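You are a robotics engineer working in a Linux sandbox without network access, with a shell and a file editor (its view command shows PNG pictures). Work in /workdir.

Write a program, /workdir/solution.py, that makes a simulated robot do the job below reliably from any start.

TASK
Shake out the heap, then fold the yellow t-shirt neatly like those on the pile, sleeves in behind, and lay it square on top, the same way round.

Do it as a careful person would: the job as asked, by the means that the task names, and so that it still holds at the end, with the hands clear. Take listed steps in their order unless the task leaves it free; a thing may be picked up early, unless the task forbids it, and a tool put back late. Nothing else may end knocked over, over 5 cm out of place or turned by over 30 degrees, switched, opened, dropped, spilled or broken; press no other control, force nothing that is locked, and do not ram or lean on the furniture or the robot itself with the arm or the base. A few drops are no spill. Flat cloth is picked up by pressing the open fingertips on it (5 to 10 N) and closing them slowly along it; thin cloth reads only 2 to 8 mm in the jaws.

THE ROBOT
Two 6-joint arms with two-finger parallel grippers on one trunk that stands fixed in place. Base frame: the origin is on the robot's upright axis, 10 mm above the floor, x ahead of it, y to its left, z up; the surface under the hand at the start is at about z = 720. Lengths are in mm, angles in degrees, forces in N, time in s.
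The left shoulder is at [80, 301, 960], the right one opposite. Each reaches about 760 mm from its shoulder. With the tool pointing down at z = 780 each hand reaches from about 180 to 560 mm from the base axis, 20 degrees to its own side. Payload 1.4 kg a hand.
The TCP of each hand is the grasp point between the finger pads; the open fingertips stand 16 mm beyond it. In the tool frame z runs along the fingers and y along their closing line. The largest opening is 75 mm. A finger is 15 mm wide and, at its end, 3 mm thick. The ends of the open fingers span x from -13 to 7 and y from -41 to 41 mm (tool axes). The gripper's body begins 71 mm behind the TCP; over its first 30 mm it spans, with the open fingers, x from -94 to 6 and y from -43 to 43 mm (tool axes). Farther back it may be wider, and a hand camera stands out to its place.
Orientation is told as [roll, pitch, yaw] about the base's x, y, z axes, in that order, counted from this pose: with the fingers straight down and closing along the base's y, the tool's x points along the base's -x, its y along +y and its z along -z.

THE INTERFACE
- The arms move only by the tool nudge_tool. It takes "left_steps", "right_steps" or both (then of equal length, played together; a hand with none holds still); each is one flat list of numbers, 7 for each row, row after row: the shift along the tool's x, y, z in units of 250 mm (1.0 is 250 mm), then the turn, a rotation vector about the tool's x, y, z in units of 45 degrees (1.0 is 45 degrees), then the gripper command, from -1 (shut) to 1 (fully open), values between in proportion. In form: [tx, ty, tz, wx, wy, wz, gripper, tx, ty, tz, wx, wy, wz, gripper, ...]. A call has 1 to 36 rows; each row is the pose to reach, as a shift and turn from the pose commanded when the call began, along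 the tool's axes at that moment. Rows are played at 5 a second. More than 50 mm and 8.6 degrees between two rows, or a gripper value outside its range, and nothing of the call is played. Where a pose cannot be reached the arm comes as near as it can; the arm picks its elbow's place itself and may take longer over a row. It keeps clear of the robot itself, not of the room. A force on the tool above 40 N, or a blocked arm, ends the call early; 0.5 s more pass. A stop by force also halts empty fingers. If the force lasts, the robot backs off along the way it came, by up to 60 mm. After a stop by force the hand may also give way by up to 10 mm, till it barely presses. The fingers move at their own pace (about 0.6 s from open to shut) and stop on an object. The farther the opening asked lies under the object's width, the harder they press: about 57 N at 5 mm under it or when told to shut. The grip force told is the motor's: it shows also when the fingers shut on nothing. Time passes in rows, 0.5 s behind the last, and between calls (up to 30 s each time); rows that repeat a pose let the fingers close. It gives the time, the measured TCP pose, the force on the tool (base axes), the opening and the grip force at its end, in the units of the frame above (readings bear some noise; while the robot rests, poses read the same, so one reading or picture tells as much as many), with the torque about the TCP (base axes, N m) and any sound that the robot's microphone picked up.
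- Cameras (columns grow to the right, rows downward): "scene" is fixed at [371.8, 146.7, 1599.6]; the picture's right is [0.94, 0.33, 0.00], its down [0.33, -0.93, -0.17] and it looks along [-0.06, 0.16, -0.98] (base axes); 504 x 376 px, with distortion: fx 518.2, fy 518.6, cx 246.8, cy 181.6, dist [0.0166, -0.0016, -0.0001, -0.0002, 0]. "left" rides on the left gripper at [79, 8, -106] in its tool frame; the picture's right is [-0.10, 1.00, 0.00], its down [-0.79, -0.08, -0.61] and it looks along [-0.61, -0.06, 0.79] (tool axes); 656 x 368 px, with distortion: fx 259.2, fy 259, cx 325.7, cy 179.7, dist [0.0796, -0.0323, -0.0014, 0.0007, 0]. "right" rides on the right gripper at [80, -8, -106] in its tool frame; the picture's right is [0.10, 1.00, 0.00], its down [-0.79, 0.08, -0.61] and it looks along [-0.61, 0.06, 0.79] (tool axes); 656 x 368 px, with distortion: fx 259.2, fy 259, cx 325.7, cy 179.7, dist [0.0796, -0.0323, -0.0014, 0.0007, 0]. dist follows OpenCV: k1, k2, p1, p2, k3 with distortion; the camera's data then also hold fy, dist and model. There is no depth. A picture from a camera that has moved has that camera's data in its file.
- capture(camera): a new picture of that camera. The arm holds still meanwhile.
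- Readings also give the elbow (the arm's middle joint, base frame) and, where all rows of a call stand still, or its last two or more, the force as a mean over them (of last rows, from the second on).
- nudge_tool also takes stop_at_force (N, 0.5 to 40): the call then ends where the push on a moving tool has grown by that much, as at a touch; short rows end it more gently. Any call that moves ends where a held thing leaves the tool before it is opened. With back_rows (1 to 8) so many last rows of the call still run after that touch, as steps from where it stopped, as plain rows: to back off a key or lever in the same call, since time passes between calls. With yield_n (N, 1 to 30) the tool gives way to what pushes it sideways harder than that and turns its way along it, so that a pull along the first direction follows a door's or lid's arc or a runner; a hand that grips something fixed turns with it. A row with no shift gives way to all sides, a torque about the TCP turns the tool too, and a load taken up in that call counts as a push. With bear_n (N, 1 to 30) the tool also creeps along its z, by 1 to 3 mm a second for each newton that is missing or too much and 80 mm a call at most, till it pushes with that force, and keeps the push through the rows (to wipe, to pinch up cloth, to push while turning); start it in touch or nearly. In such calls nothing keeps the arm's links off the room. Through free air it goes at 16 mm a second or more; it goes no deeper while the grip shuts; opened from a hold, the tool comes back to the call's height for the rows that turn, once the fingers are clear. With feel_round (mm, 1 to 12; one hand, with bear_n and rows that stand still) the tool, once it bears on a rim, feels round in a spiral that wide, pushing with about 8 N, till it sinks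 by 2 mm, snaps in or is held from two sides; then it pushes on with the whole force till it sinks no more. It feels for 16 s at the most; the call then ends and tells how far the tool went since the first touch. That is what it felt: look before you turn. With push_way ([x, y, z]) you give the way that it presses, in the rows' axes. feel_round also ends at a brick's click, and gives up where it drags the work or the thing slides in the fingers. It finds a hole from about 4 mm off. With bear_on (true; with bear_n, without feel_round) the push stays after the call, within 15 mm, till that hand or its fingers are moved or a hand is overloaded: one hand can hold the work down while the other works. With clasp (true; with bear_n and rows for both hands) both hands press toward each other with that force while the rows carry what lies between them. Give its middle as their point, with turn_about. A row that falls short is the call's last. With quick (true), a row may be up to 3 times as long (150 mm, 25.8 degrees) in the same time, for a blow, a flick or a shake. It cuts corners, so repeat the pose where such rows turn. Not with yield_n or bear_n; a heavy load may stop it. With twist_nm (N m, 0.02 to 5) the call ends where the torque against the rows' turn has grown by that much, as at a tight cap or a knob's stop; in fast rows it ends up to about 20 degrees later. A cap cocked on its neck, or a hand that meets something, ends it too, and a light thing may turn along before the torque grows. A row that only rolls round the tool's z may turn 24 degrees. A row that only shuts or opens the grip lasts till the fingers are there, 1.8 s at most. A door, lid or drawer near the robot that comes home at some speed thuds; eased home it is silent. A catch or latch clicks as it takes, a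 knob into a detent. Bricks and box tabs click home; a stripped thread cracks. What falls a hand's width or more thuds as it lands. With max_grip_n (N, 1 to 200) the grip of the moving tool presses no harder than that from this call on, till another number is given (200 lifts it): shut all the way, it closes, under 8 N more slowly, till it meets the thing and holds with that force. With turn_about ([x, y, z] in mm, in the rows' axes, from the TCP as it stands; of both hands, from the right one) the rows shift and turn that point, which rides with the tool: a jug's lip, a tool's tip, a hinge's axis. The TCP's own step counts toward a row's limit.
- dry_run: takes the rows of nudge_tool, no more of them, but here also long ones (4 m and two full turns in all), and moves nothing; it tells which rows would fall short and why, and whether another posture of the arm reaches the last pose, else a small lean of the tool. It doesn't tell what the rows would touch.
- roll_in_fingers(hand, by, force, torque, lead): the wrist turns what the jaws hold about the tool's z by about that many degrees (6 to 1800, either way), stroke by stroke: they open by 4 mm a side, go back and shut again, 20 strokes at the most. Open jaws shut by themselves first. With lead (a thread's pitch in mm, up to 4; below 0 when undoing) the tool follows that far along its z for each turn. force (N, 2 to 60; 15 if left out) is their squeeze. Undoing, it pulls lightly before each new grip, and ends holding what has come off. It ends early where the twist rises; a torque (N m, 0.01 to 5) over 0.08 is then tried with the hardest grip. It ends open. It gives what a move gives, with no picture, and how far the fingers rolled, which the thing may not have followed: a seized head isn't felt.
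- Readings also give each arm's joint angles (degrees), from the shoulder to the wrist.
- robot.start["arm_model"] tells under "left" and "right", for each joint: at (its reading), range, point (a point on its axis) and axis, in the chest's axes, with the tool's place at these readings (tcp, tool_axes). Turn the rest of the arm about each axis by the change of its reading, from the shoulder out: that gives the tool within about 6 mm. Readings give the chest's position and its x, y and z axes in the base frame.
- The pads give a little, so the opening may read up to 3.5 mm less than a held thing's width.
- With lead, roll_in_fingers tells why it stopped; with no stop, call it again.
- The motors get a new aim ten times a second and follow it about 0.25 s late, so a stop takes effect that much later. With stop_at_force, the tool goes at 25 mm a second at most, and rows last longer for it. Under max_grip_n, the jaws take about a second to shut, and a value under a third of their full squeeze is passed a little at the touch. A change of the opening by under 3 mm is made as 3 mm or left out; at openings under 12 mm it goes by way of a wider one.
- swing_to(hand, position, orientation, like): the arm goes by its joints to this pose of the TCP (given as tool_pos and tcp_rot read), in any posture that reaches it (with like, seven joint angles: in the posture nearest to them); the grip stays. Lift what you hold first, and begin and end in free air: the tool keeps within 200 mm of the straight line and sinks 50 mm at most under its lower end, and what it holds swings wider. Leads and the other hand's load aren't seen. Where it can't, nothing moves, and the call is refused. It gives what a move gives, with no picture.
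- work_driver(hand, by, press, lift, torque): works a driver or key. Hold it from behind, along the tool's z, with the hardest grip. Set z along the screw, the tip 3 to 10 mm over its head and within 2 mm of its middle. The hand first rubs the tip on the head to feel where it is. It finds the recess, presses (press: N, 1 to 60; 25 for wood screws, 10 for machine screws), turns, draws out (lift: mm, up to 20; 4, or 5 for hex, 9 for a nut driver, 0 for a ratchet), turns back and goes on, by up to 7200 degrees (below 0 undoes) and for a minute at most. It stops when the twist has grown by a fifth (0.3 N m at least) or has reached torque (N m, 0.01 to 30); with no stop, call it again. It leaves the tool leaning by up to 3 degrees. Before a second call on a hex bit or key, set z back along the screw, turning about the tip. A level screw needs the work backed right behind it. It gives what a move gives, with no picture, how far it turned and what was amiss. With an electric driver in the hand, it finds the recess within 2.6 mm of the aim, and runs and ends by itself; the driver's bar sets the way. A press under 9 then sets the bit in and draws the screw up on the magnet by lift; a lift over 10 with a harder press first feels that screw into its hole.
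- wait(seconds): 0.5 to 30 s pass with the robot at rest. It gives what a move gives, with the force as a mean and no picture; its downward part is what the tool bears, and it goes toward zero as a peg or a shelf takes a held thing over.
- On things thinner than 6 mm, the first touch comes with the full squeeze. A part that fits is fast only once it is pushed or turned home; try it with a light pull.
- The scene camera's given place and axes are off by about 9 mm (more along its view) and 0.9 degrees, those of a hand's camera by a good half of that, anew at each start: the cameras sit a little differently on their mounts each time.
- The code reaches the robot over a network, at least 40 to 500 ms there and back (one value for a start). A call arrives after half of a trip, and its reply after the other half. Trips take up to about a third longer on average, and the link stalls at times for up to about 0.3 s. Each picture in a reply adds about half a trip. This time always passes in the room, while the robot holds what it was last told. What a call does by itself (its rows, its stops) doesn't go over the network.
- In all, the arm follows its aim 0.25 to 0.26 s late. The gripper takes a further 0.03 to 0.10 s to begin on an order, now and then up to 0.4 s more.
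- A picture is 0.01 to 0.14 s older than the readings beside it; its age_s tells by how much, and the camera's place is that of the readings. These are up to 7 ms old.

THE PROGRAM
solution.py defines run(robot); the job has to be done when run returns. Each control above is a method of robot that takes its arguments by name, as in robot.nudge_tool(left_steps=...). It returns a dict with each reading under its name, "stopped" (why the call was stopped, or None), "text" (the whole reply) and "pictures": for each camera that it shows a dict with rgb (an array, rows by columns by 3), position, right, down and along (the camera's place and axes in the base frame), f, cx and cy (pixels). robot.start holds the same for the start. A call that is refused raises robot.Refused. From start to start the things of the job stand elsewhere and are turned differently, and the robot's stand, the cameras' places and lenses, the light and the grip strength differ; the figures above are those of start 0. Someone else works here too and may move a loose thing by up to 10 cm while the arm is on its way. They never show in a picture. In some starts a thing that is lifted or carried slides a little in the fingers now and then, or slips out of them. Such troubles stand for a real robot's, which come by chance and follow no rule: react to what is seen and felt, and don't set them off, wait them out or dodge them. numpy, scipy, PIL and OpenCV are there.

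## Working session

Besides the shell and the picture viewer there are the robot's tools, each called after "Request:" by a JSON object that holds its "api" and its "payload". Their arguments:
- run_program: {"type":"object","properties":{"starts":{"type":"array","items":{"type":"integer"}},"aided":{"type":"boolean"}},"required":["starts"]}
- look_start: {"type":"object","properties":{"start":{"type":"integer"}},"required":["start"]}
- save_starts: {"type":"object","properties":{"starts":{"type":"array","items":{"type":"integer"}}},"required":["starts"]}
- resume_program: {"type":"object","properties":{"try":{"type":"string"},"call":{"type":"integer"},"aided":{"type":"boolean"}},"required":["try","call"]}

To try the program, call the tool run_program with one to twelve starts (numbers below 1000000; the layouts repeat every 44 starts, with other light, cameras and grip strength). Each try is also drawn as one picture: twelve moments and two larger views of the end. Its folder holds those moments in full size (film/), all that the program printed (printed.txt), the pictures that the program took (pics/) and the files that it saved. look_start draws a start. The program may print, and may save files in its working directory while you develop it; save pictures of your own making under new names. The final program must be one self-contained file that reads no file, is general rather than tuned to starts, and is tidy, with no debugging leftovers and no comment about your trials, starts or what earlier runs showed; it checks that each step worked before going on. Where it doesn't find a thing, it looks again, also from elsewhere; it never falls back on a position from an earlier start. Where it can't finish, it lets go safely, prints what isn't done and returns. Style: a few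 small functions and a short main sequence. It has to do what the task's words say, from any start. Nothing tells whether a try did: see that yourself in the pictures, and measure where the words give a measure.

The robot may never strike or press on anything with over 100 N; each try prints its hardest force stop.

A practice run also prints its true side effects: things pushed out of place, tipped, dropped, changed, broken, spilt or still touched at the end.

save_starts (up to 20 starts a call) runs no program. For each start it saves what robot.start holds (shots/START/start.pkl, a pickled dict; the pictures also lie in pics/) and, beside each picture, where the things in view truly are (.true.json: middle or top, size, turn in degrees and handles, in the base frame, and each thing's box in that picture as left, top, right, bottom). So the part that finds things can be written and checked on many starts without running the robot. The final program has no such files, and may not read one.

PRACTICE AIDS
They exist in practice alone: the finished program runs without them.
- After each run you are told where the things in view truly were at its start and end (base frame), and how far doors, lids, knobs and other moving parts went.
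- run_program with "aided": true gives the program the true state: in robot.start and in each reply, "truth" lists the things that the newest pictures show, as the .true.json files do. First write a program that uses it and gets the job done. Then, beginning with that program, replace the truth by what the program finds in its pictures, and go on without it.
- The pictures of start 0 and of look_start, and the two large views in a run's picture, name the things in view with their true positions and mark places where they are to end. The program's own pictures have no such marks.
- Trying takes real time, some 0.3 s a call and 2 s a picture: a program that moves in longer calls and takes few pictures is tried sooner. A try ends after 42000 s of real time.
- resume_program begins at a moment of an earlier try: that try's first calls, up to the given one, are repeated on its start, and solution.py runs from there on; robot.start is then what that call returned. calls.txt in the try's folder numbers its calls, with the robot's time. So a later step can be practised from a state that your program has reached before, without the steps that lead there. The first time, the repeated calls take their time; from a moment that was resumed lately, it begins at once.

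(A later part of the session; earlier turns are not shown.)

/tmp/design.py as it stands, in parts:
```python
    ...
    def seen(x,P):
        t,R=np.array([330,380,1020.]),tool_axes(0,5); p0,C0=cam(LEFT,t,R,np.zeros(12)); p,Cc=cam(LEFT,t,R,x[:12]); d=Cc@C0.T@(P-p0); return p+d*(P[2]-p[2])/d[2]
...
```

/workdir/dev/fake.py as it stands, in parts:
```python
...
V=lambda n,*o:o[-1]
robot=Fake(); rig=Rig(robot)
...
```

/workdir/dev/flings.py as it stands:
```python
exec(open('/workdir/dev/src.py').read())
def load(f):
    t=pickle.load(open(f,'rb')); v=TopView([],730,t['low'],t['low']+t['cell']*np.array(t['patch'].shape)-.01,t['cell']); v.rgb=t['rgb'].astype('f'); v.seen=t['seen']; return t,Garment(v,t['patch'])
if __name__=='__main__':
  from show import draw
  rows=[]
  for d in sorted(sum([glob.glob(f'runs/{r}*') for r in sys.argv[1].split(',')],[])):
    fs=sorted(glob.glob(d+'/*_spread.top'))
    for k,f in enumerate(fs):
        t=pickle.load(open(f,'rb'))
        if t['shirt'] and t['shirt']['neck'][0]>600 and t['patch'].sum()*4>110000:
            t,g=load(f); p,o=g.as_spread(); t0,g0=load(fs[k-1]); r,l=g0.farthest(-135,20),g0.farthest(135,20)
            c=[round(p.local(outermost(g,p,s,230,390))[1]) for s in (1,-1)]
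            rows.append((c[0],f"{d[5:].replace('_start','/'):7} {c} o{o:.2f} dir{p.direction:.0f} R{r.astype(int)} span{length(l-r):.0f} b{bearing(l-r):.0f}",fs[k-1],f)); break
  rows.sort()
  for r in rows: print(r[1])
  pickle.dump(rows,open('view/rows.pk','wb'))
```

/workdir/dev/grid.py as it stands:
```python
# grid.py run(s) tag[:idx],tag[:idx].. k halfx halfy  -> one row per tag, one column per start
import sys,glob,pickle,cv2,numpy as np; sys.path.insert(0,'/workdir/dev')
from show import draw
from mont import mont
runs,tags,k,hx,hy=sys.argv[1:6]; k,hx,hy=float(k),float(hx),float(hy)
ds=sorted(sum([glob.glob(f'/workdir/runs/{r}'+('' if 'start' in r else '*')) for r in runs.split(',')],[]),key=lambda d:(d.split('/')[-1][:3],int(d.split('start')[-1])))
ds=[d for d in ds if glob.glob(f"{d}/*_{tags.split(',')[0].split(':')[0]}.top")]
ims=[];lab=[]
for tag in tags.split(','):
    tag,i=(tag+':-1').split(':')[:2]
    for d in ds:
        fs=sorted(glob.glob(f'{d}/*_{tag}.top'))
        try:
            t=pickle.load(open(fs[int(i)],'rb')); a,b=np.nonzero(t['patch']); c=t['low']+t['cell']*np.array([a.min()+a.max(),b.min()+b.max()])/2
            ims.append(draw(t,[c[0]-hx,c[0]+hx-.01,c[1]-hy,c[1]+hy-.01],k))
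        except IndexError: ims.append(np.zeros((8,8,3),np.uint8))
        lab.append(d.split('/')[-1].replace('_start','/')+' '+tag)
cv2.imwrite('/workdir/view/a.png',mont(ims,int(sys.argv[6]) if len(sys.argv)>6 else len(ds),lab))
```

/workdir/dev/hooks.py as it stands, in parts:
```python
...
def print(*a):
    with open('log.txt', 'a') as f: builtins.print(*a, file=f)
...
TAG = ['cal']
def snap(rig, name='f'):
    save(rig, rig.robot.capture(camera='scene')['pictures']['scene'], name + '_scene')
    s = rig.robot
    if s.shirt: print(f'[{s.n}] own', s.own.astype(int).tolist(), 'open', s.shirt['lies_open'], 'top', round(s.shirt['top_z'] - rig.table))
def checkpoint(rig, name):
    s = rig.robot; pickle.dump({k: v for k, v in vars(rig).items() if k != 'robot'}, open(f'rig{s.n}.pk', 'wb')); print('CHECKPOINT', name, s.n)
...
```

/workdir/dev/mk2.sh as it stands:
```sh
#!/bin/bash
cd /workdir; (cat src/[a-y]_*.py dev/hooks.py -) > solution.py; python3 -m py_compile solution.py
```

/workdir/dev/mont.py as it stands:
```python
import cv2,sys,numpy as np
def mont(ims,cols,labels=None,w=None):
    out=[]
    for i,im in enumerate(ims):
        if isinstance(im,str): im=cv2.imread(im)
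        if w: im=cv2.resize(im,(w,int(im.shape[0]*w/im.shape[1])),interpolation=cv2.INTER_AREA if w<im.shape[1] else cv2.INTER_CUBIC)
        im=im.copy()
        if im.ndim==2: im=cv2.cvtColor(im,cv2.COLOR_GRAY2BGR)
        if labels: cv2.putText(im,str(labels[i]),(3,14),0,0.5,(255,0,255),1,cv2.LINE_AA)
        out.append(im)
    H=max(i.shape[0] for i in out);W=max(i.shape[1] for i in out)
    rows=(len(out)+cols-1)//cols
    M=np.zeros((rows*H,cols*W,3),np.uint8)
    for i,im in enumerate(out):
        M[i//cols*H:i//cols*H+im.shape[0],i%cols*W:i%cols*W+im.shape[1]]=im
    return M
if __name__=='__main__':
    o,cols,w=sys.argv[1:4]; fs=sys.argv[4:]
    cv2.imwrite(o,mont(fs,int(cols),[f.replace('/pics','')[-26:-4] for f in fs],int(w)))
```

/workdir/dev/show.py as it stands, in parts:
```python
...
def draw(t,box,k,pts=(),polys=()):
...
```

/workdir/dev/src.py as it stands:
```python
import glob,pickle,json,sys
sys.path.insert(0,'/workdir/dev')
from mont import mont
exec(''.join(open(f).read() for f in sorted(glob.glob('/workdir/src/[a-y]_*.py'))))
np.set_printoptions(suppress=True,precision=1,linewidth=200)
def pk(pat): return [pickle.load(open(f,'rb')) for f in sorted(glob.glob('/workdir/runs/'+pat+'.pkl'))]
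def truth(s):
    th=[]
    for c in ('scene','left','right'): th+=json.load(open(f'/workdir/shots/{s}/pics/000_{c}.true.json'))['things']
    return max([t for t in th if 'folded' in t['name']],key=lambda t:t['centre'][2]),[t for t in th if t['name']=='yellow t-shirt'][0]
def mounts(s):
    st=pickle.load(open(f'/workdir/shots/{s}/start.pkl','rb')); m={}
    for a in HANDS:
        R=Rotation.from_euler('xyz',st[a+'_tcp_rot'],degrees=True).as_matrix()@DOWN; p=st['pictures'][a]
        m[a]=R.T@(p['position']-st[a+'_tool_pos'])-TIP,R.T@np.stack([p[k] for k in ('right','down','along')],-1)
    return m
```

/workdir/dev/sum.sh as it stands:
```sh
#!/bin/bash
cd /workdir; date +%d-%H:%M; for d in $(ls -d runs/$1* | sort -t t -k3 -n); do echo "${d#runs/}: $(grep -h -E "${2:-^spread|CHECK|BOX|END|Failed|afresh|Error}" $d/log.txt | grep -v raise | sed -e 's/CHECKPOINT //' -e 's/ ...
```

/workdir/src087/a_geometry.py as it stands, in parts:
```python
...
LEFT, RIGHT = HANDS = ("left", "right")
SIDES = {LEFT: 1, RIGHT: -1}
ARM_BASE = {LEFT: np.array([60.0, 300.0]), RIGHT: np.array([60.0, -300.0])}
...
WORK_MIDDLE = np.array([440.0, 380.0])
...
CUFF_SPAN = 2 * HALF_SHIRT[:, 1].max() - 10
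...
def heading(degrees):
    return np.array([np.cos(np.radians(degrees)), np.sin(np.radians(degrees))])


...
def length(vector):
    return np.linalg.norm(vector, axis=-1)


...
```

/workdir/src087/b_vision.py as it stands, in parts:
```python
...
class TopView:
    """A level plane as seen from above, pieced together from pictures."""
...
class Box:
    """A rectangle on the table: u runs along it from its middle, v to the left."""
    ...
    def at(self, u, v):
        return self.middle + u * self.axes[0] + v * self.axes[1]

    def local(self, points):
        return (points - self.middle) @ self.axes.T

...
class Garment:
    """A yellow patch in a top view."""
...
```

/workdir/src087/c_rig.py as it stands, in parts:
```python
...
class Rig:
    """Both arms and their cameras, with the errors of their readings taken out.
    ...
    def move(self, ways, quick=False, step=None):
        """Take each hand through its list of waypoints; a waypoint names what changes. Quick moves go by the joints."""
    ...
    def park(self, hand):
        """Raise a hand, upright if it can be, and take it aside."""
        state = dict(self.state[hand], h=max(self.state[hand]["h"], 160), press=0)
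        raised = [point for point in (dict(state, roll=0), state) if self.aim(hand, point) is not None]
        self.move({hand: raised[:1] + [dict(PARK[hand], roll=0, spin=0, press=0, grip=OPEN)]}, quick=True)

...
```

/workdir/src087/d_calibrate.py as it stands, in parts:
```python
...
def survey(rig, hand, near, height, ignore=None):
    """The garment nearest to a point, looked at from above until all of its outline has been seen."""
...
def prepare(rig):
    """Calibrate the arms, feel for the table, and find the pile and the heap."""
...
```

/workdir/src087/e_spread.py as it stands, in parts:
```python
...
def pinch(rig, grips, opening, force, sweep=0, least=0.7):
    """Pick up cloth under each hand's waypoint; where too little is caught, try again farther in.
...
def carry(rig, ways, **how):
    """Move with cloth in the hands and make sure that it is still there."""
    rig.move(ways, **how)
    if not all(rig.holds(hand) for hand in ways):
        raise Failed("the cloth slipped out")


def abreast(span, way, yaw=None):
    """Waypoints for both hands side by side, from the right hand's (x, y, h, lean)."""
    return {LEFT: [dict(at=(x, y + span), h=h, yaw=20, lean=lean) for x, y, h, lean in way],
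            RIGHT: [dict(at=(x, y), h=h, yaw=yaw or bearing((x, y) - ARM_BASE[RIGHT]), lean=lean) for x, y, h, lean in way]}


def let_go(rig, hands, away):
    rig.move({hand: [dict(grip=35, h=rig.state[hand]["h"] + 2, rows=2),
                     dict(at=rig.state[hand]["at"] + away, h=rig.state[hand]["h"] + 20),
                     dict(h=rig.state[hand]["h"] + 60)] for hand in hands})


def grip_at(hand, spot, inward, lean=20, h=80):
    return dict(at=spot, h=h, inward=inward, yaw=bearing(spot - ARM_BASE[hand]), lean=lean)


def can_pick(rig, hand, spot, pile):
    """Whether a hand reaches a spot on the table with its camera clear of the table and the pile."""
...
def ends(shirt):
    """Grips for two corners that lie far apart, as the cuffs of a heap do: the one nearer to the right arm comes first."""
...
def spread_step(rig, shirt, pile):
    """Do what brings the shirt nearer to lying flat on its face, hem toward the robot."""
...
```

View /workdir/view/a.png

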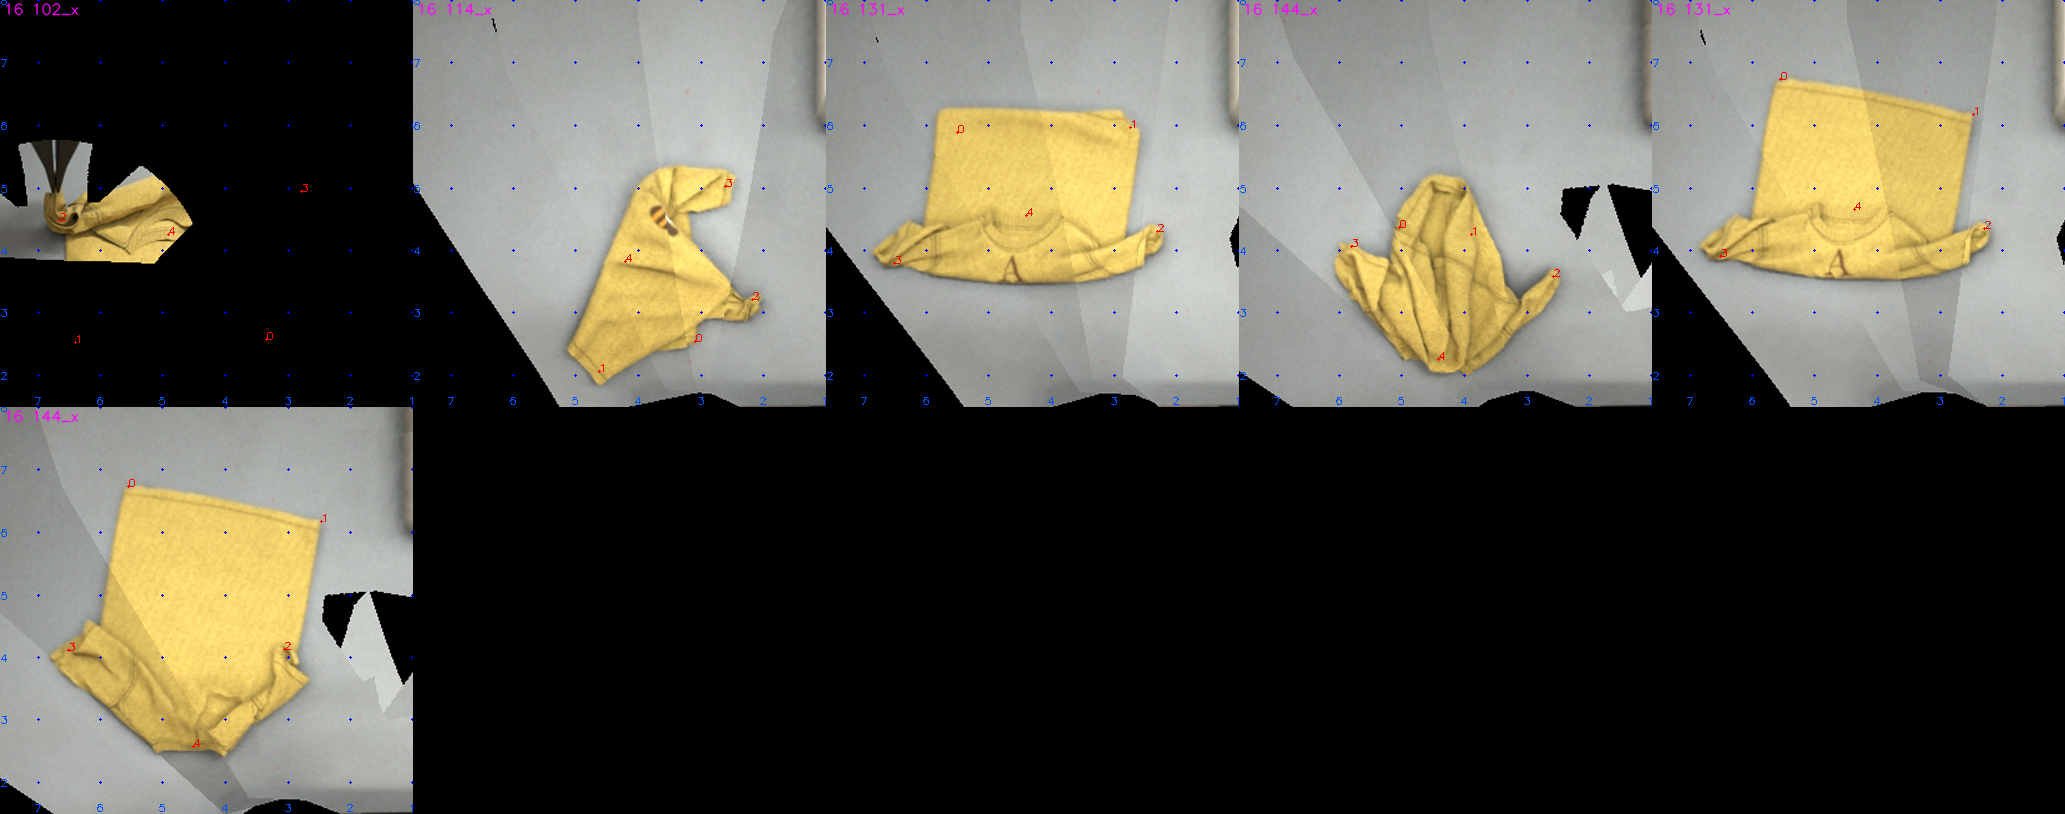

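```bash
cd /workdir
cat > dev/y.py <<'E'
HALF_LAID = np.array([(0, 157), (225, 157), (250, 235), (290, 235), (302, 120), (302, 0)], float)
def lay_toward(rig):
    if V('lay', 'swing', 'slow') == 'slow':
        carry(rig, abreast(CUFF_SPAN, [(540, 155, 400, 78), (612, 150, 365, 82), (600, 150, 300, 74), (530, 152, 200, 58), (430, 155, 100, 45), (335, 160, 48, 35)]), step=30)
    else:
        carry(rig, abreast(CUFF_SPAN, [(470, 155, 395, 72)] * 6), step=20)
        carry(rig, abreast(CUFF_SPAN, [(525, 155, 395, 80), (580, 155, 395, 88), (580, 155, 395, 88), (578, 155, 325, 80), (545, 155, 235, 66), (495, 156, 165, 54),
                                       (445, 157, 115, 45), (400, 158, 80, 40), (362, 160, 58, 36), (335, 160, 48, 35)]), quick=True, step=140)
    let_go(rig, HANDS, (0, 0))
def open_flap(rig, shirt):
    place, fit = shirt.fit(HALF_LAID, HALF_LAID, Box(shirt.points.mean(0) + [160, 0], 180))
    along, across = place.local(shirt.points).T
    v = V('v', 118, 140); grips, ways = {}, {}
    for hand, side in SIDES.items():
        crease = along[abs(across + side * v) < 10].max(); flap = np.clip(440 - 0.58 * v - crease, 35, 62)
        print('flap', hand, round(crease), round(flap), place.middle, round(place.direction), round(fit, 2))
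        spot = place.at(crease - flap, -side * v)
        grips[hand] = grip_at(hand, spot, 180) if hand == RIGHT else dict(at=spot, h=80, inward=180, yaw=-60, lean=20)
        ways[hand] = [dict(at=place.at(crease - (flap + t / 12) * heading(t)[0], -side * (v + t / 30)), h=12 + 0.8 * flap * heading(t)[1]) for t in range(30, 181, 30)]
    pinch(rig, grips, *V('pinch', (22, 2), (18, 1.5)))
    snap(rig, 'held')
    carry(rig, ways, step=25)
    let_go(rig, HANDS, (0, 0))
def main(robot):
    SEED[0] = str(robot.start['right_tool_pos'])
    rig = Rig(robot); pile = prepare(rig); stage(rig, 'heap', pile)
    shirt = survey(rig, LEFT, WORK_MIDDLE, 4, pile)
    for _ in range(3):
        right, left = ends(shirt)
        if can_pick(rig, RIGHT, right['at'], pile): break
        spread_step(rig, shirt, pile); shirt = survey(rig, LEFT, WORK_MIDDLE, 4, pile)
    pinch(rig, {LEFT: left, RIGHT: right}, 28, 4)
    carry(rig, {hand: [dict(h=150, lean=42)] + way for hand, way in abreast(CUFF_SPAN - 100, [(420, 180, 430, 60)]).items()})
    carry(rig, abreast(CUFF_SPAN, [(420, 180, 430, 60)]), step=25)
    carry(rig, abreast(CUFF_SPAN, [(480, 180, 480, 72), (380, 180, 400, 52)] * 3 + [(420, 180, 430, 60)]), quick=True, step=140)
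    stage(rig, 'laid', pile)
    lay_toward(rig); rig.park(RIGHT)
    shirt = survey(rig, LEFT, WORK_MIDDLE, 4, pile); stage(rig, 'open', pile)
    open_flap(rig, shirt); rig.park(RIGHT)
    shirt = survey(rig, LEFT, WORK_MIDDLE, 4, pile); stage(rig, 'end', pile)
def stage(rig, name, pile):
    rig.pb = (pile.middle, pile.direction, pile.size); rig.ph = pile.top; checkpoint(rig, name); TAG[0] = name
E
dev/mk2.sh < dev/y.py; cat dev/fake.py
```

```text
"""kinematic stand-in: python3 dev/fake.py <<E code using rig E"""
import sys,io,contextlib; sys.path.insert(0,'/workdir/dev')
import colfit as CF
exec(open('/workdir/dev/src.py').read())
BALLS=np.load('/workdir/dev/balls.npy')
class Fake:
    class Refused(Exception): pass
    def __init__(s,n=2):
        s.start=pickle.load(open(f'/workdir/shots/{n}/start.pkl','rb')); s.r=dict(s.start); s.m=mounts(n); s.verbose=1; s.t=0
    def pose(s,a):
        R=Rotation.from_euler('xyz',s.r[a+'_tcp_rot'],degrees=True).as_matrix()@DOWN; return np.array(s.r[a+'_tool_pos']),R
    def swing_to(s,**k): return s.r
    def capture(s,camera):
        p,R=s.pose(camera); o,C=s.m[camera]; C=R@C
        return {'pictures':{camera:dict(s.start['pictures'][camera],position=p+R@(TIP+o),right=C[:,0],down=C[:,1],along=C[:,2])}}
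    def nudge_tool(s,quick=False,**k):
        P0={a:s.pose(a) for a in HANDS}; G=[]; low=[]; near=[]; ln={a:[] for a in HANDS}
        for i in range(len(next(iter(k.values())))//7):
            for a in HANDS:
                if a+'_steps' in k:
                    r=np.array(k[a+'_steps'][7*i:7*i+7]); p,R=P0[a]; p=p+R@r[:3]*250; R=R@Rotation.from_rotvec(r[3:6]*45,degrees=True).as_matrix(); q,Q=s.pose(a)
                    assert length(p-q)<(150 if quick else 50) and np.degrees(Rotation.from_matrix(Q.T@R).magnitude())<(25.8 if quick else 8.6)
                    s.r[a+'_tool_pos']=p; s.r[a+'_tcp_rot']=Rotation.from_matrix(R@DOWN).as_euler('xyz',degrees=True); s.r[a+'_gripper_width']=max(7,(r[6]+1)*37.5)
                    c=p+R@(TIP+LENS); low.append(c[2]-730); near.append(min(c[0],p[0]-23) if abs(p[1])<520 and min(c[2],p[2])<900 else 999); ln[a].append(-Rotation.from_matrix(R@DOWN).as_euler('ZYX',degrees=True)[1])
            P=[s.pose(a) for a in HANDS]
            G.append(CF.gap(BALLS,np.array([[np.vstack([p+R@TIP,R.T,CF.chain(a,p+R@TIP,R)]) for a,(p,R) in zip(HANDS,P)]]))[0])
        s.t+=.2*len(G)+.7
        if s.verbose or min(G)<15 or min(near)<192 or min(low)<35: print(f'rows {len(G)} gap {min(G):.0f}@{np.argmin(G)} camh {min(low):.0f} camx {min(near):.0f}',*[f'{a[0]} {s.pose(a)[0].round()} lean {min(v):.0f}..{max(v):.0f}' for a,v in ln.items() if v])
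        return s.r
hands=snap=checkpoint=keep=lambda *a,**k:0
V=lambda n,*o:o[-1]
robot=Fake(); rig=Rig(robot)
def rect(box):
    v=TopView([],730); return Garment(v,box.covers(v.xy))
if __name__=='__main__': exec(sys.stdin.read())
```

```bash
cd /workdir && python3 dev/fake.py <<'E'
exec(open('dev/y.py').read())
for k in (0,1):
    V=lambda n,*o:o[k]
    robot.verbose=0
    rig.move(abreast(CUFF_SPAN, [(420, 180, 430, 60)]),quick=True)
    robot.verbose=1
    lay_toward(rig); robot.verbose=0; rig.park(RIGHT); robot.verbose=1
    v=TopView([],730); b=Box((630,390),180); P=np.vstack([HALF_LAID,HALF_LAID[::-1]*[1,-1]]); m=np.zeros(v.seen.shape,np.uint8)
    cv2.fillPoly(m,[np.array([(b.at(*p)-v.low)[::-1]/2 for p in P]).astype(np.int32)],1)
    open_flap(rig,Garment(v,m>0))
E
```

```text
rows 9 gap 265@0 camh 364 camx 999 l [ 455.  609. 1137.] lean 63..72 r [ 459.  143. 1137.] lean 65..72
rows 10 gap 281@9 camh 107 camx 265 l [324. 616. 795.] lean 35..88 r [329. 150. 795.] lean 35..88
rows 4 gap 251@3 camh 108 camx 265 l [324. 616. 855.] lean 35..35 r [329. 150. 855.] lean 35..35
flap left 302 62 [629.8 388.8] 180 0.98
flap right 302 62 [629.8 388.8] 180 0.98
rows 11 gap 150@7 camh 92 camx 292 l [386. 514. 792.] lean 9..31 r [384. 260. 792.] lean 10..41
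rows 17 gap 169@3 camh 35 camx 315 l [386. 514. 759.] lean 20..20 r [384. 260. 759.] lean 38..40
rows 12 gap 149@11 camh 74 camx 195 l [247. 520. 759.] lean 20..20 r [247. 257. 759.] lean 25..39
rows 4 gap 148@3 camh 93 camx 199 l [247. 520. 820.] lean 20..20 r [247. 256. 819.] lean 25..27
rows 24 gap 270@0 camh 107 camx 265 l [324. 616. 795.] lean 35..82 r [329. 150. 795.] lean 35..82
rows 4 gap 251@3 camh 108 camx 265 l [324. 616. 855.] lean 35..35 r [329. 150. 855.] lean 35..35
flap left 300 59 [629.8 388.8] 180 0.98
flap right 300 59 [629.8 388.8] 180 0.98
rows 11 gap 156@7 camh 101 camx 290 l [385. 536. 792.] lean 9..31 r [383. 239. 792.] lean 10..37
rows 17 gap 201@3 camh 51 camx 316 l [385. 536. 759.] lean 20..20 r [383. 239. 759.] lean 33..36
rows 11 gap 178@10 camh 94 camx 199 l [252. 542. 759.] lean 20..20 r [252. 236. 759.] lean 21..35
rows 4 gap 158@3 camh 101 camx 198 l [252. 542. 820.] lean 20..20 r [252. 235. 819.] lean 21..23
```

Request:
{"api": "run_program", "payload": {"starts": [0,1,3,4,5,6,8,11,15,17,44,45], "aided": true}}

```text
start 0: the program ran to its end; ended at 160 s after 124 calls; force stops 0; side effects: none; picture: runs/088_start0/film.png
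truly, at the start (base frame, mm): yellow t-shirt middle [441.0, 305.0, 752.0], its own corners (two of the hem, then the upper outer ends) [[438.0, 384.0, 722.0], [445.0, 312.0, 722.0], [341.0, 258.0, 721.0], [519.0, 358.0, 721.0]], the middle of its top edge [416.0, 222.0, 725.0], 20% lying open; folded yellow t-shirt middle [356.0, -78.0, 752.0], turned -105.0 degrees; folded yellow t-shirt middle [366.0, -79.0, 730.0], turned -108.0 degrees
truly, at the end (base frame, mm): yellow t-shirt middle [349.0, 382.0, 727.0], its own corners (two of the hem, then the upper outer ends) [[557.0, 543.0, 729.0], [560.0, 225.0, 722.0], [265.0, 168.0, 724.0], [261.0, 601.0, 735.0]], the middle of its top edge [248.0, 357.0, 729.0], 84% lying open; folded yellow t-shirt middle [356.0, -78.0, 752.0], turned -105.0 degrees; folded yellow t-shirt middle [366.0, -79.0, 730.0], turned -108.0 degrees; laundry basket middle [681.0, -8.0, 763.0], turned -93.0 degrees

start 1: the program ran to its end; ended at 155 s after 123 calls; force stops 0; side effects: none; picture: runs/088_start1/film.png
truly, at the start (base frame, mm): yellow t-shirt middle [437.0, 291.0, 756.0], its own corners (two of the hem, then the upper outer ends) [[437.0, 370.0, 726.0], [442.0, 298.0, 726.0], [336.0, 248.0, 726.0], [517.0, 341.0, 726.0]], the middle of its top edge [409.0, 209.0, 730.0], 20% lying open; folded yellow t-shirt middle [367.0, -92.0, 756.0], turned -95.0 degrees; folded yellow t-shirt middle [377.0, -91.0, 735.0], turned -97.0 degrees
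truly, at the end (base frame, mm): yellow t-shirt middle [369.0, 373.0, 730.0], its own corners (two of the hem, then the upper outer ends) [[584.0, 526.0, 734.0], [577.0, 212.0, 726.0], [282.0, 159.0, 735.0], [293.0, 588.0, 731.0]], the middle of its top edge [287.0, 364.0, 734.0], 80% lying open; folded yellow t-shirt middle [367.0, -92.0, 756.0], turned -95.0 degrees; folded yellow t-shirt middle [377.0, -91.0, 735.0], turned -97.0 degrees

start 3: the program ran to its end; ended at 153 s after 127 calls; force stops 0; side effects: none; picture: runs/088_start3/film.png
truly, at the start (base frame, mm): yellow t-shirt middle [459.0, 178.0, 757.0], its own corners (two of the hem, then the upper outer ends) [[459.0, 257.0, 726.0], [464.0, 184.0, 726.0], [358.0, 134.0, 726.0], [539.0, 227.0, 726.0]], the middle of its top edge [431.0, 95.0, 730.0], 20% lying open; folded yellow t-shirt middle [391.0, -192.0, 756.0], turned -77.0 degrees; folded yellow t-shirt middle [401.0, -181.0, 735.0], turned -80.0 degrees
truly, at the end (base frame, mm): yellow t-shirt middle [344.0, 391.0, 731.0], its own corners (two of the hem, then the upper outer ends) [[559.0, 537.0, 726.0], [542.0, 224.0, 726.0], [245.0, 161.0, 733.0], [272.0, 609.0, 736.0]], the middle of its top edge [244.0, 367.0, 740.0], 82% lying open; folded yellow t-shirt middle [391.0, -192.0, 756.0], turned -77.0 degrees; folded yellow t-shirt middle [401.0, -181.0, 735.0], turned -80.0 degrees

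start 4: the program ran to its end; ended at 204 s after 123 calls; force stops 0; side effects: none; picture: runs/088_start4/film.png
truly, at the start (base frame, mm): yellow t-shirt middle [438.0, 285.0, 759.0], its own corners (two of the hem, then the upper outer ends) [[433.0, 364.0, 729.0], [442.0, 292.0, 729.0], [340.0, 235.0, 728.0], [514.0, 340.0, 728.0]], the middle of its top edge [416.0, 201.0, 732.0], 20% lying open; folded yellow t-shirt middle [342.0, -133.0, 758.0], turned -87.0 degrees; folded yellow t-shirt middle [353.0, -128.0, 737.0], turned -90.0 degrees
truly, at the end (base frame, mm): yellow t-shirt middle [365.0, 385.0, 734.0], its own corners (two of the hem, then the upper outer ends) [[579.0, 517.0, 739.0], [562.0, 213.0, 730.0], [246.0, 160.0, 739.0], [289.0, 614.0, 740.0]], the middle of its top edge [304.0, 384.0, 758.0], 81% lying open; folded yellow t-shirt middle [342.0, -133.0, 758.0], turned -87.0 degrees; folded yellow t-shirt middle [353.0, -128.0, 737.0], turned -90.0 degrees

start 5: the program ran to its end; ended at 143 s after 126 calls; force stops 0; side effects: none; picture: runs/088_start5/film.png
truly, at the start (base frame, mm): yellow t-shirt middle [407.0, 230.0, 769.0], its own corners (two of the hem, then the upper outer ends) [[403.0, 309.0, 739.0], [412.0, 237.0, 739.0], [309.0, 182.0, 739.0], [484.0, 285.0, 739.0]], the middle of its top edge [384.0, 147.0, 743.0], 20% lying open; folded yellow t-shirt middle [347.0, -103.0, 769.0], turned -89.0 degrees; folded yellow t-shirt middle [357.0, -99.0, 748.0], turned -91.0 degrees
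truly, at the end (base frame, mm): yellow t-shirt middle [356.0, 375.0, 744.0], its own corners (two of the hem, then the upper outer ends) [[561.0, 538.0, 744.0], [565.0, 219.0, 739.0], [269.0, 150.0, 742.0], [265.0, 592.0, 751.0]], the middle of its top edge [275.0, 361.0, 766.0], 83% lying open; folded yellow t-shirt middle [347.0, -103.0, 769.0], turned -89.0 degrees; folded yellow t-shirt middle [357.0, -99.0, 748.0], turned -91.0 degrees

start 6: the program ran to its end; ended at 161 s after 123 calls; force stops 0; side effects: none; picture: runs/088_start6/film.png
truly, at the start (base frame, mm): yellow t-shirt middle [460.0, 333.0, 769.0], its own corners (two of the hem, then the upper outer ends) [[453.0, 412.0, 739.0], [464.0, 340.0, 739.0], [363.0, 282.0, 738.0], [535.0, 390.0, 738.0]], the middle of its top edge [439.0, 249.0, 742.0], 20% lying open; folded yellow t-shirt middle [385.0, -64.0, 769.0], turned -95.0 degrees; folded yellow t-shirt middle [395.0, -67.0, 747.0], turned -97.0 degrees
truly, at the end (base frame, mm): yellow t-shirt middle [353.0, 391.0, 743.0], its own corners (two of the hem, then the upper outer ends) [[567.0, 551.0, 739.0], [565.0, 231.0, 739.0], [266.0, 175.0, 738.0], [261.0, 611.0, 741.0]], the middle of its top edge [241.0, 379.0, 753.0], 85% lying open; folded yellow t-shirt middle [385.0, -64.0, 769.0], turned -95.0 degrees; folded yellow t-shirt middle [395.0, -67.0, 747.0], turned -97.0 degrees

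start 8: the program ran to its end; ended at 140 s after 124 calls; force stops 0; side effects: none; picture: runs/088_start8/film.png
truly, at the start (base frame, mm): yellow t-shirt middle [431.0, 269.0, 753.0], its own corners (two of the hem, then the upper outer ends) [[432.0, 349.0, 723.0], [436.0, 276.0, 722.0], [330.0, 226.0, 722.0], [512.0, 319.0, 722.0]], the middle of its top edge [404.0, 187.0, 726.0], 20% lying open; folded yellow t-shirt middle [322.0, -106.0, 752.0], turned -67.0 degrees; folded yellow t-shirt middle [329.0, -102.0, 731.0], turned -69.0 degrees
truly, at the end (base frame, mm): yellow t-shirt middle [319.0, 379.0, 726.0], its own corners (two of the hem, then the upper outer ends) [[533.0, 535.0, 725.0], [532.0, 222.0, 723.0], [218.0, 154.0, 735.0], [228.0, 596.0, 724.0]], the middle of its top edge [253.0, 376.0, 727.0], 82% lying open; folded yellow t-shirt middle [322.0, -106.0, 752.0], turned -67.0 degrees; folded yellow t-shirt middle [329.0, -102.0, 731.0], turned -69.0 degrees

start 11: the program ran to its end; ended at 155 s after 128 calls; force stops 0; side effects: none; picture: runs/088_start11/film.png
truly, at the start (base frame, mm): yellow t-shirt middle [403.0, 302.0, 754.0], its own corners (two of the hem, then the upper outer ends) [[399.0, 381.0, 724.0], [408.0, 309.0, 723.0], [305.0, 252.0, 723.0], [480.0, 357.0, 723.0]], the middle of its top edge [381.0, 218.0, 727.0], 20% lying open; folded yellow t-shirt middle [312.0, -91.0, 753.0], turned -94.0 degrees; folded yellow t-shirt middle [322.0, -92.0, 732.0], turned -97.0 degrees; laundry basket middle [651.0, 4.0, 765.0], turned -94.0 degrees
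truly, at the end (base frame, mm): yellow t-shirt middle [364.0, 393.0, 727.0], its own corners (two of the hem, then the upper outer ends) [[573.0, 560.0, 728.0], [580.0, 239.0, 724.0], [275.0, 154.0, 731.0], [268.0, 610.0, 735.0]], the middle of its top edge [290.0, 378.0, 728.0], 82% lying open; folded yellow t-shirt middle [312.0, -91.0, 753.0], turned -94.0 degrees; laundry basket middle [651.0, 4.0, 765.0], turned -94.0 degrees; folded yellow t-shirt middle [322.0, -92.0, 732.0], turned -97.0 degrees

start 15: the program ran to its end; ended at 150 s after 126 calls; force stops 0; side effects: none; picture: runs/088_start15/film.png
truly, at the start (base frame, mm): yellow t-shirt middle [413.0, 278.0, 755.0], its own corners (two of the hem, then the upper outer ends) [[410.0, 357.0, 725.0], [418.0, 284.0, 725.0], [314.0, 230.0, 724.0], [491.0, 331.0, 724.0]], the middle of its top edge [389.0, 194.0, 728.0], 20% lying open; folded yellow t-shirt middle [303.0, -72.0, 755.0], turned -107.0 degrees; folded yellow t-shirt middle [313.0, -71.0, 733.0], turned -110.0 degrees
truly, at the end (base frame, mm): yellow t-shirt middle [365.0, 384.0, 729.0], its own corners (two of the hem, then the upper outer ends) [[580.0, 540.0, 728.0], [577.0, 222.0, 726.0], [269.0, 158.0, 729.0], [273.0, 610.0, 733.0]], the middle of its top edge [245.0, 375.0, 728.0], 85% lying open; folded yellow t-shirt middle [303.0, -72.0, 755.0], turned -107.0 degrees; folded yellow t-shirt middle [313.0, -71.0, 733.0], turned -110.0 degrees; laundry basket middle [661.0, -35.0, 766.0], turned -92.0 degrees

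start 17: the program ran to its end; ended at 157 s after 127 calls; force stops 0; side effects: none; picture: runs/088_start17/film.png
truly, at the start (base frame, mm): yellow t-shirt middle [433.0, 193.0, 757.0], its own corners (two of the hem, then the upper outer ends) [[430.0, 272.0, 726.0], [438.0, 199.0, 726.0], [334.0, 146.0, 726.0], [511.0, 245.0, 726.0]], the middle of its top edge [409.0, 109.0, 730.0], 20% lying open; folded yellow t-shirt middle [351.0, -211.0, 756.0], turned -79.0 degrees; folded yellow t-shirt middle [362.0, -199.0, 735.0], turned -82.0 degrees
truly, at the end (base frame, mm): yellow t-shirt middle [346.0, 399.0, 730.0], its own corners (two of the hem, then the upper outer ends) [[542.0, 581.0, 730.0], [572.0, 262.0, 726.0], [287.0, 169.0, 730.0], [242.0, 604.0, 740.0]], the middle of its top edge [275.0, 371.0, 731.0], 81% lying open; folded yellow t-shirt middle [351.0, -211.0, 756.0], turned -79.0 degrees; folded yellow t-shirt middle [362.0, -199.0, 735.0], turned -82.0 degrees

start 44: the program ran to its end; ended at 165 s after 123 calls; force stops 0; side effects: none; picture: runs/088_start44/film.png
truly, at the start (base frame, mm): yellow t-shirt middle [441.0, 305.0, 769.0], its own corners (two of the hem, then the upper outer ends) [[438.0, 384.0, 739.0], [445.0, 312.0, 739.0], [341.0, 258.0, 739.0], [519.0, 358.0, 739.0]], the middle of its top edge [416.0, 222.0, 742.0], 20% lying open; folded yellow t-shirt middle [356.0, -78.0, 769.0], turned -105.0 degrees; folded yellow t-shirt middle [366.0, -78.0, 747.0], turned -108.0 degrees
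truly, at the end (base frame, mm): yellow t-shirt middle [376.0, 366.0, 743.0], its own corners (two of the hem, then the upper outer ends) [[588.0, 529.0, 743.0], [593.0, 210.0, 739.0], [289.0, 140.0, 751.0], [275.0, 580.0, 749.0]], the middle of its top edge [285.0, 355.0, 743.0], 84% lying open; folded yellow t-shirt middle [356.0, -78.0, 769.0], turned -105.0 degrees; folded yellow t-shirt middle [366.0, -78.0, 747.0], turned -108.0 degrees; laundry basket middle [681.0, -7.0, 780.0], turned -93.0 degrees

start 45: the program ran to its end; ended at 142 s after 123 calls; force stops 0; side effects: none; picture: runs/088_start45/film.png
truly, at the start (base frame, mm): yellow t-shirt middle [437.0, 291.0, 753.0], its own corners (two of the hem, then the upper outer ends) [[437.0, 370.0, 723.0], [442.0, 298.0, 723.0], [336.0, 248.0, 722.0], [517.0, 340.0, 722.0]], the middle of its top edge [409.0, 209.0, 726.0], 20% lying open; folded yellow t-shirt middle [367.0, -92.0, 753.0], turned -95.0 degrees; folded yellow t-shirt middle [377.0, -91.0, 731.0], turned -97.0 degrees
truly, at the end (base frame, mm): yellow t-shirt middle [364.0, 387.0, 727.0], its own corners (two of the hem, then the upper outer ends) [[576.0, 543.0, 726.0], [572.0, 226.0, 726.0], [260.0, 163.0, 725.0], [290.0, 601.0, 733.0]], the middle of its top edge [293.0, 373.0, 730.0], 80% lying open; folded yellow t-shirt middle [367.0, -92.0, 753.0], turned -95.0 degrees; folded yellow t-shirt middle [377.0, -91.0, 731.0], turned -97.0 degrees
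```

```bash
cd /workdir && W=60 dev/sum.sh 088 '^flap|VAR|Failed|Error'; for d in runs/088*; do grep ' L .* R ' $d/log.txt | tail -2 | head -1 | grep -o 'g[0-9.]*' | tr '\n' ' '; echo -n "${d#runs/088_start}; "; done; python3 dev/grid.py 088 laid,open 2.1 240 270 6
```

```text
04-15:42
088_start0: VAR lay swing;VAR v 118;flap left 300 62 [601.1 386.3] 180 0.93;flap right 292 62 [601.1 386.3] 180 0.93;VAR pinch (18, 1.5);
088_start1: VAR lay swing;VAR v 118;flap left 301 62 [609.5 386.2] 179 0.94;flap right 286 62 [609.5 386.2] 179 0.94;VAR pinch (22, 2);
088_start3: VAR lay slow;VAR v 118;flap left 303 62 [602.8 374.5] 178 0.86;flap right 297 62 [602.8 374.5] 178 0.86;VAR pinch (22, 2);
088_start4: VAR lay slow;VAR v 140;flap left 301 58 [603.1 360.9] 177 0.88;flap right 295 62 [603.1 360.9] 177 0.88;VAR pinch (18, 1.5);
088_start5: VAR lay slow;VAR v 118;flap left 301 62 [605. 377.9] 180 0.92;flap right 299 62 [605. 377.9] 180 0.92;VAR pinch (22, 2);
088_start6: VAR lay swing;VAR v 118;flap left 299 62 [599.4 388. ] 181 0.93;flap right 298 62 [599.4 388. ] 181 0.93;VAR pinch (22, 2);
088_start8: VAR lay swing;VAR v 118;flap left 299 62 [587.1 362.1] 179 0.92;flap right 292 62 [587.1 362.1] 179 0.92;VAR pinch (22, 2);
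088_start11: VAR lay swing;VAR v 140;flap left 298 61 [606.4 388.1] 179 0.93;flap right 283 62 [606.4 388.1] 179 0.93;VAR pinch (18, 1.5);
088_start15: VAR lay swing;VAR v 118;flap left 300 62 [600.4 384.3] 179 0.94;flap right 297 62 [600.4 384.3] 179 0.94;VAR pinch (22, 2);
088_start17: VAR lay swing;VAR v 140;flap left 301 58 [604.8 385.5] 180 0.94;flap right 295 62 [604.8 385.5] 180 0.94;VAR pinch (22, 2);
088_start44: VAR lay swing;VAR v 140;flap left 302 56 [613.9 380. ] 181 0.93;flap right 288 62 [613.9 380. ] 181 0.93;VAR pinch (18, 1.5);
088_start45: VAR lay slow;VAR v 118;flap left 299 62 [608.5 393.2] 180 0.93;flap right 294 62 [608.5 393.2] 180 0.93;VAR pinch (18, 1.5);
g1.7 g2.2 0; g1.8 g2.3 1; g3.0 g1.5 11; g1.7 g2.1 15; g2.9 g2.2 17; g2.2 g2.0 3; g1.6 g2.6 4; g2.3 g1.9 44; g2.4 g2.0 45; g2.2 g1.7 5; g2.5 g1.6 6; g1.7 g3.0 8; 
```

View /workdir/view/a.png

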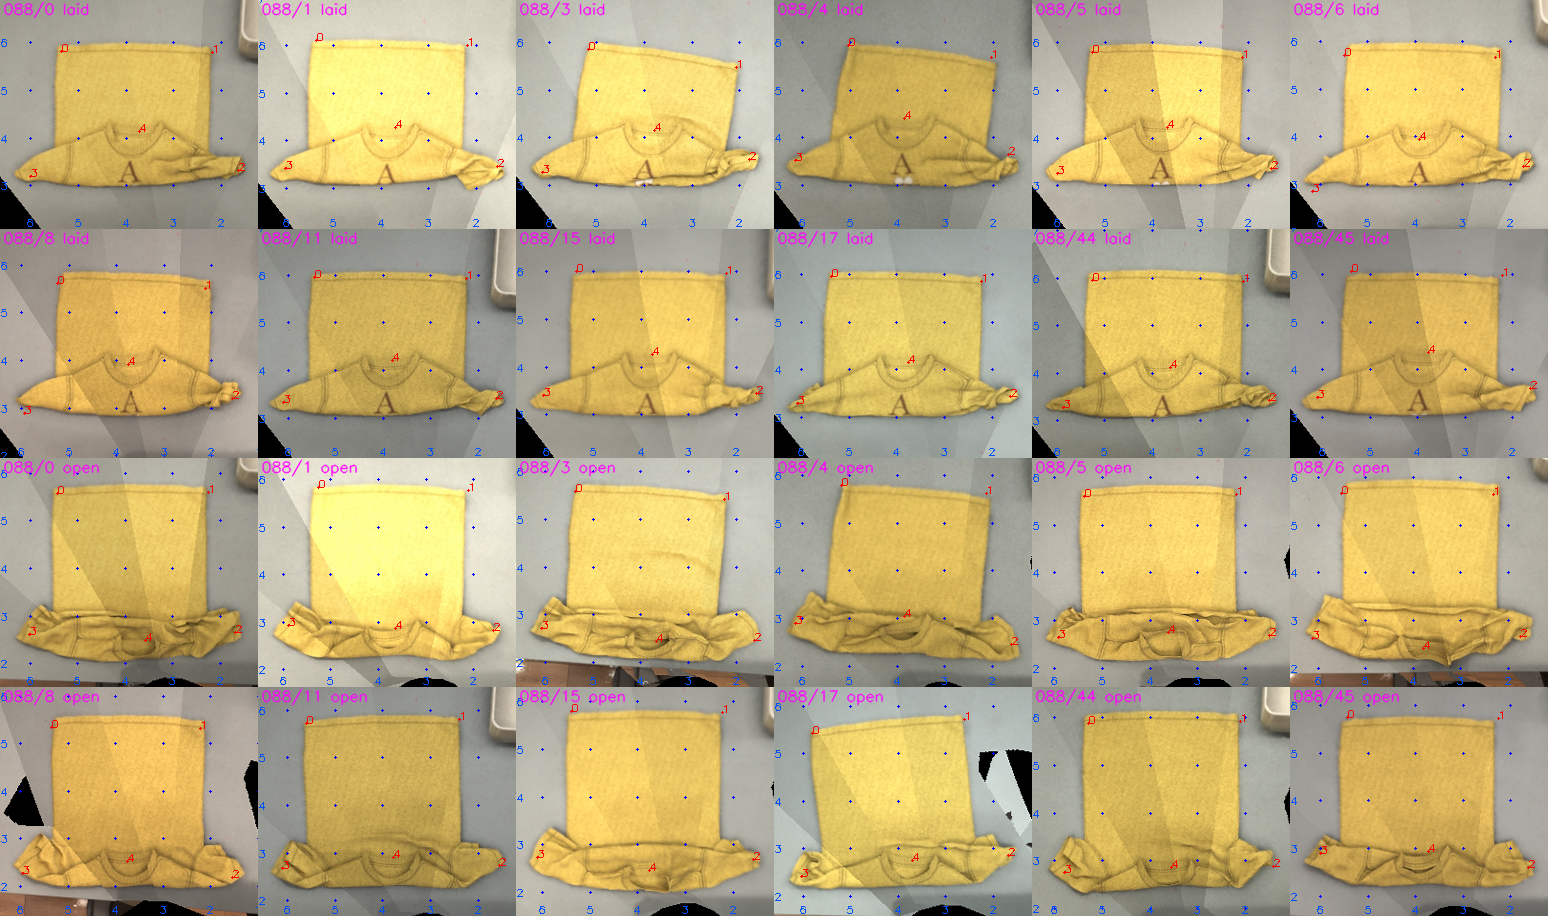

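```bash
cd /workdir
python3 - <<'E'
import sys; sys.path.insert(0,'dev')
exec(open('dev/src.py').read())
from show import draw; from mont import mont
src=open('dev/flings.py').read(); exec(src[src.index('def load'):].split('\nif ')[0].split('\nfor ')[0])
HALF_LAID=np.array([(123,0),(123,120),(135,235),(175,235),(200,157),(425,157)],float)
ims=[];lab=[]
for s in (0,1,6,8,11,15,17,44):
    f=sorted(glob.glob(f'runs/088_start{s}/*_laid.top'))[-1]; g=load(f); t=pickle.load(open(f,'rb'))
    if isinstance(g,tuple): g=g[0]
    place,fit=g.fit(HALF_LAID,HALF_LAID,Box(g.points.mean(0)-[265,0],0))
    al,ac=place.local(g.points).T; P=[]
    for side in (1,-1):
        a=al[abs(ac-side*95)<10]; P.append(place.at(a.min()+388-np.ptp(a),side*95))
    print(s,np.round(P).tolist(),round(length(P[1]-ARM_BASE[RIGHT])))
    ims.append(draw(t,[270,470,130,640],.7,P)); lab.append(str(s))
cv2.imwrite('view/a.png',mont(ims,2,lab))
E
```

```text
Traceback (most recent call last):
  File "<stdin>", line 10, in <module>
AttributeError: 'dict' object has no attribute 'fit'
```

View /workdir/view/a.png

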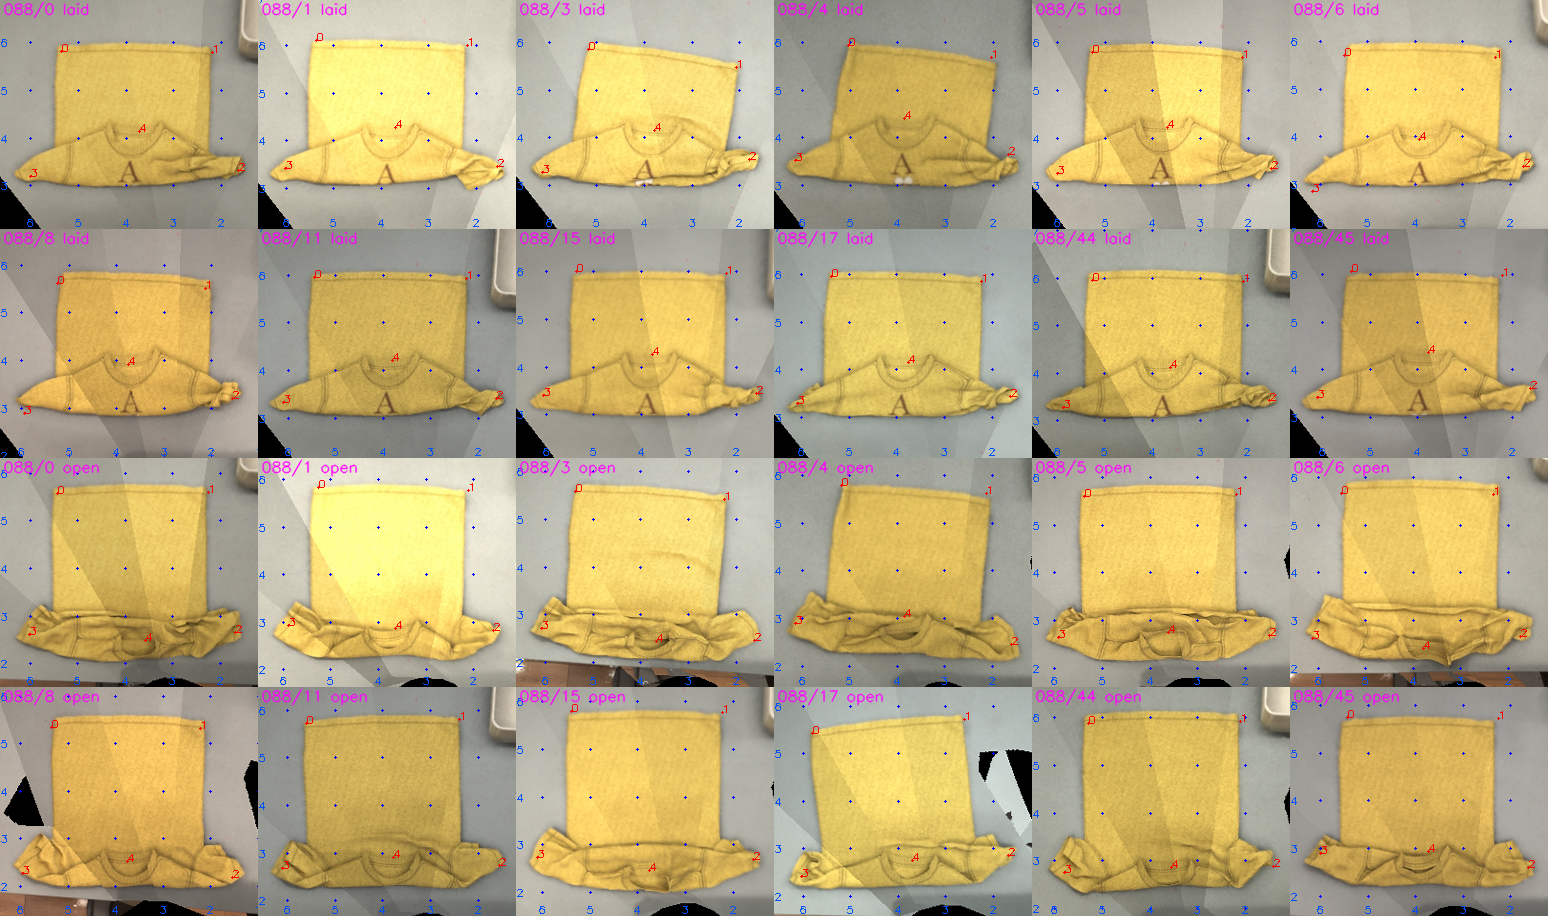

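```bash
cd /workdir && cat > dev/ld.py <<'E'
import sys; sys.path.insert(0,'/workdir/dev')
exec(open('/workdir/dev/src.py').read())
from show import draw; from mont import mont
def load(f):
    t=pickle.load(open(f,'rb')); v=TopView([],730); v.rgb=t['rgb'].astype(np.float32); v.seen=t['seen']; return t,Garment(v,t['patch'])
E
rm view/a.png; python3 - <<'E'
exec(open('dev/ld.py').read())
HALF_LAID=np.array([(123,0),(123,120),(135,235),(175,235),(200,157),(425,157)],float)
ims=[];lab=[]
for s in (0,1,6,8,11,15,17,44):
    f=sorted(glob.glob(f'runs/088_start{s}/*_laid.top'))[-1]; t,g=load(f)
    place,fit=g.fit(HALF_LAID,HALF_LAID,Box(g.points.mean(0)-[265,0],0))
    al,ac=place.local(g.points).T; P=[]
    for side in (1,-1):
        a=al[abs(ac-side*95)<10]; P.append(place.at(a.min()+388-np.ptp(a),side*95))
    print(s,np.round(P).tolist(),round(length(P[1]-ARM_BASE[RIGHT])))
    ims.append(draw(t,[270,450,130,640],.8,P)); lab.append(str(s))
cv2.imwrite('view/a.png',mont(ims,2,lab))
E
```

```text
0 [[392.0, 483.0], [404.0, 293.0]] 685
1 [[398.0, 484.0], [418.0, 294.0]] 693
6 [[389.0, 479.0], [403.0, 289.0]] 682
8 [[382.0, 460.0], [390.0, 270.0]] 658
11 [[398.0, 485.0], [418.0, 295.0]] 694
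15 [[394.0, 482.0], [390.0, 292.0]] 678
17 [[392.0, 480.0], [396.0, 290.0]] 679
44 [[390.0, 472.0], [416.0, 283.0]] 683
```

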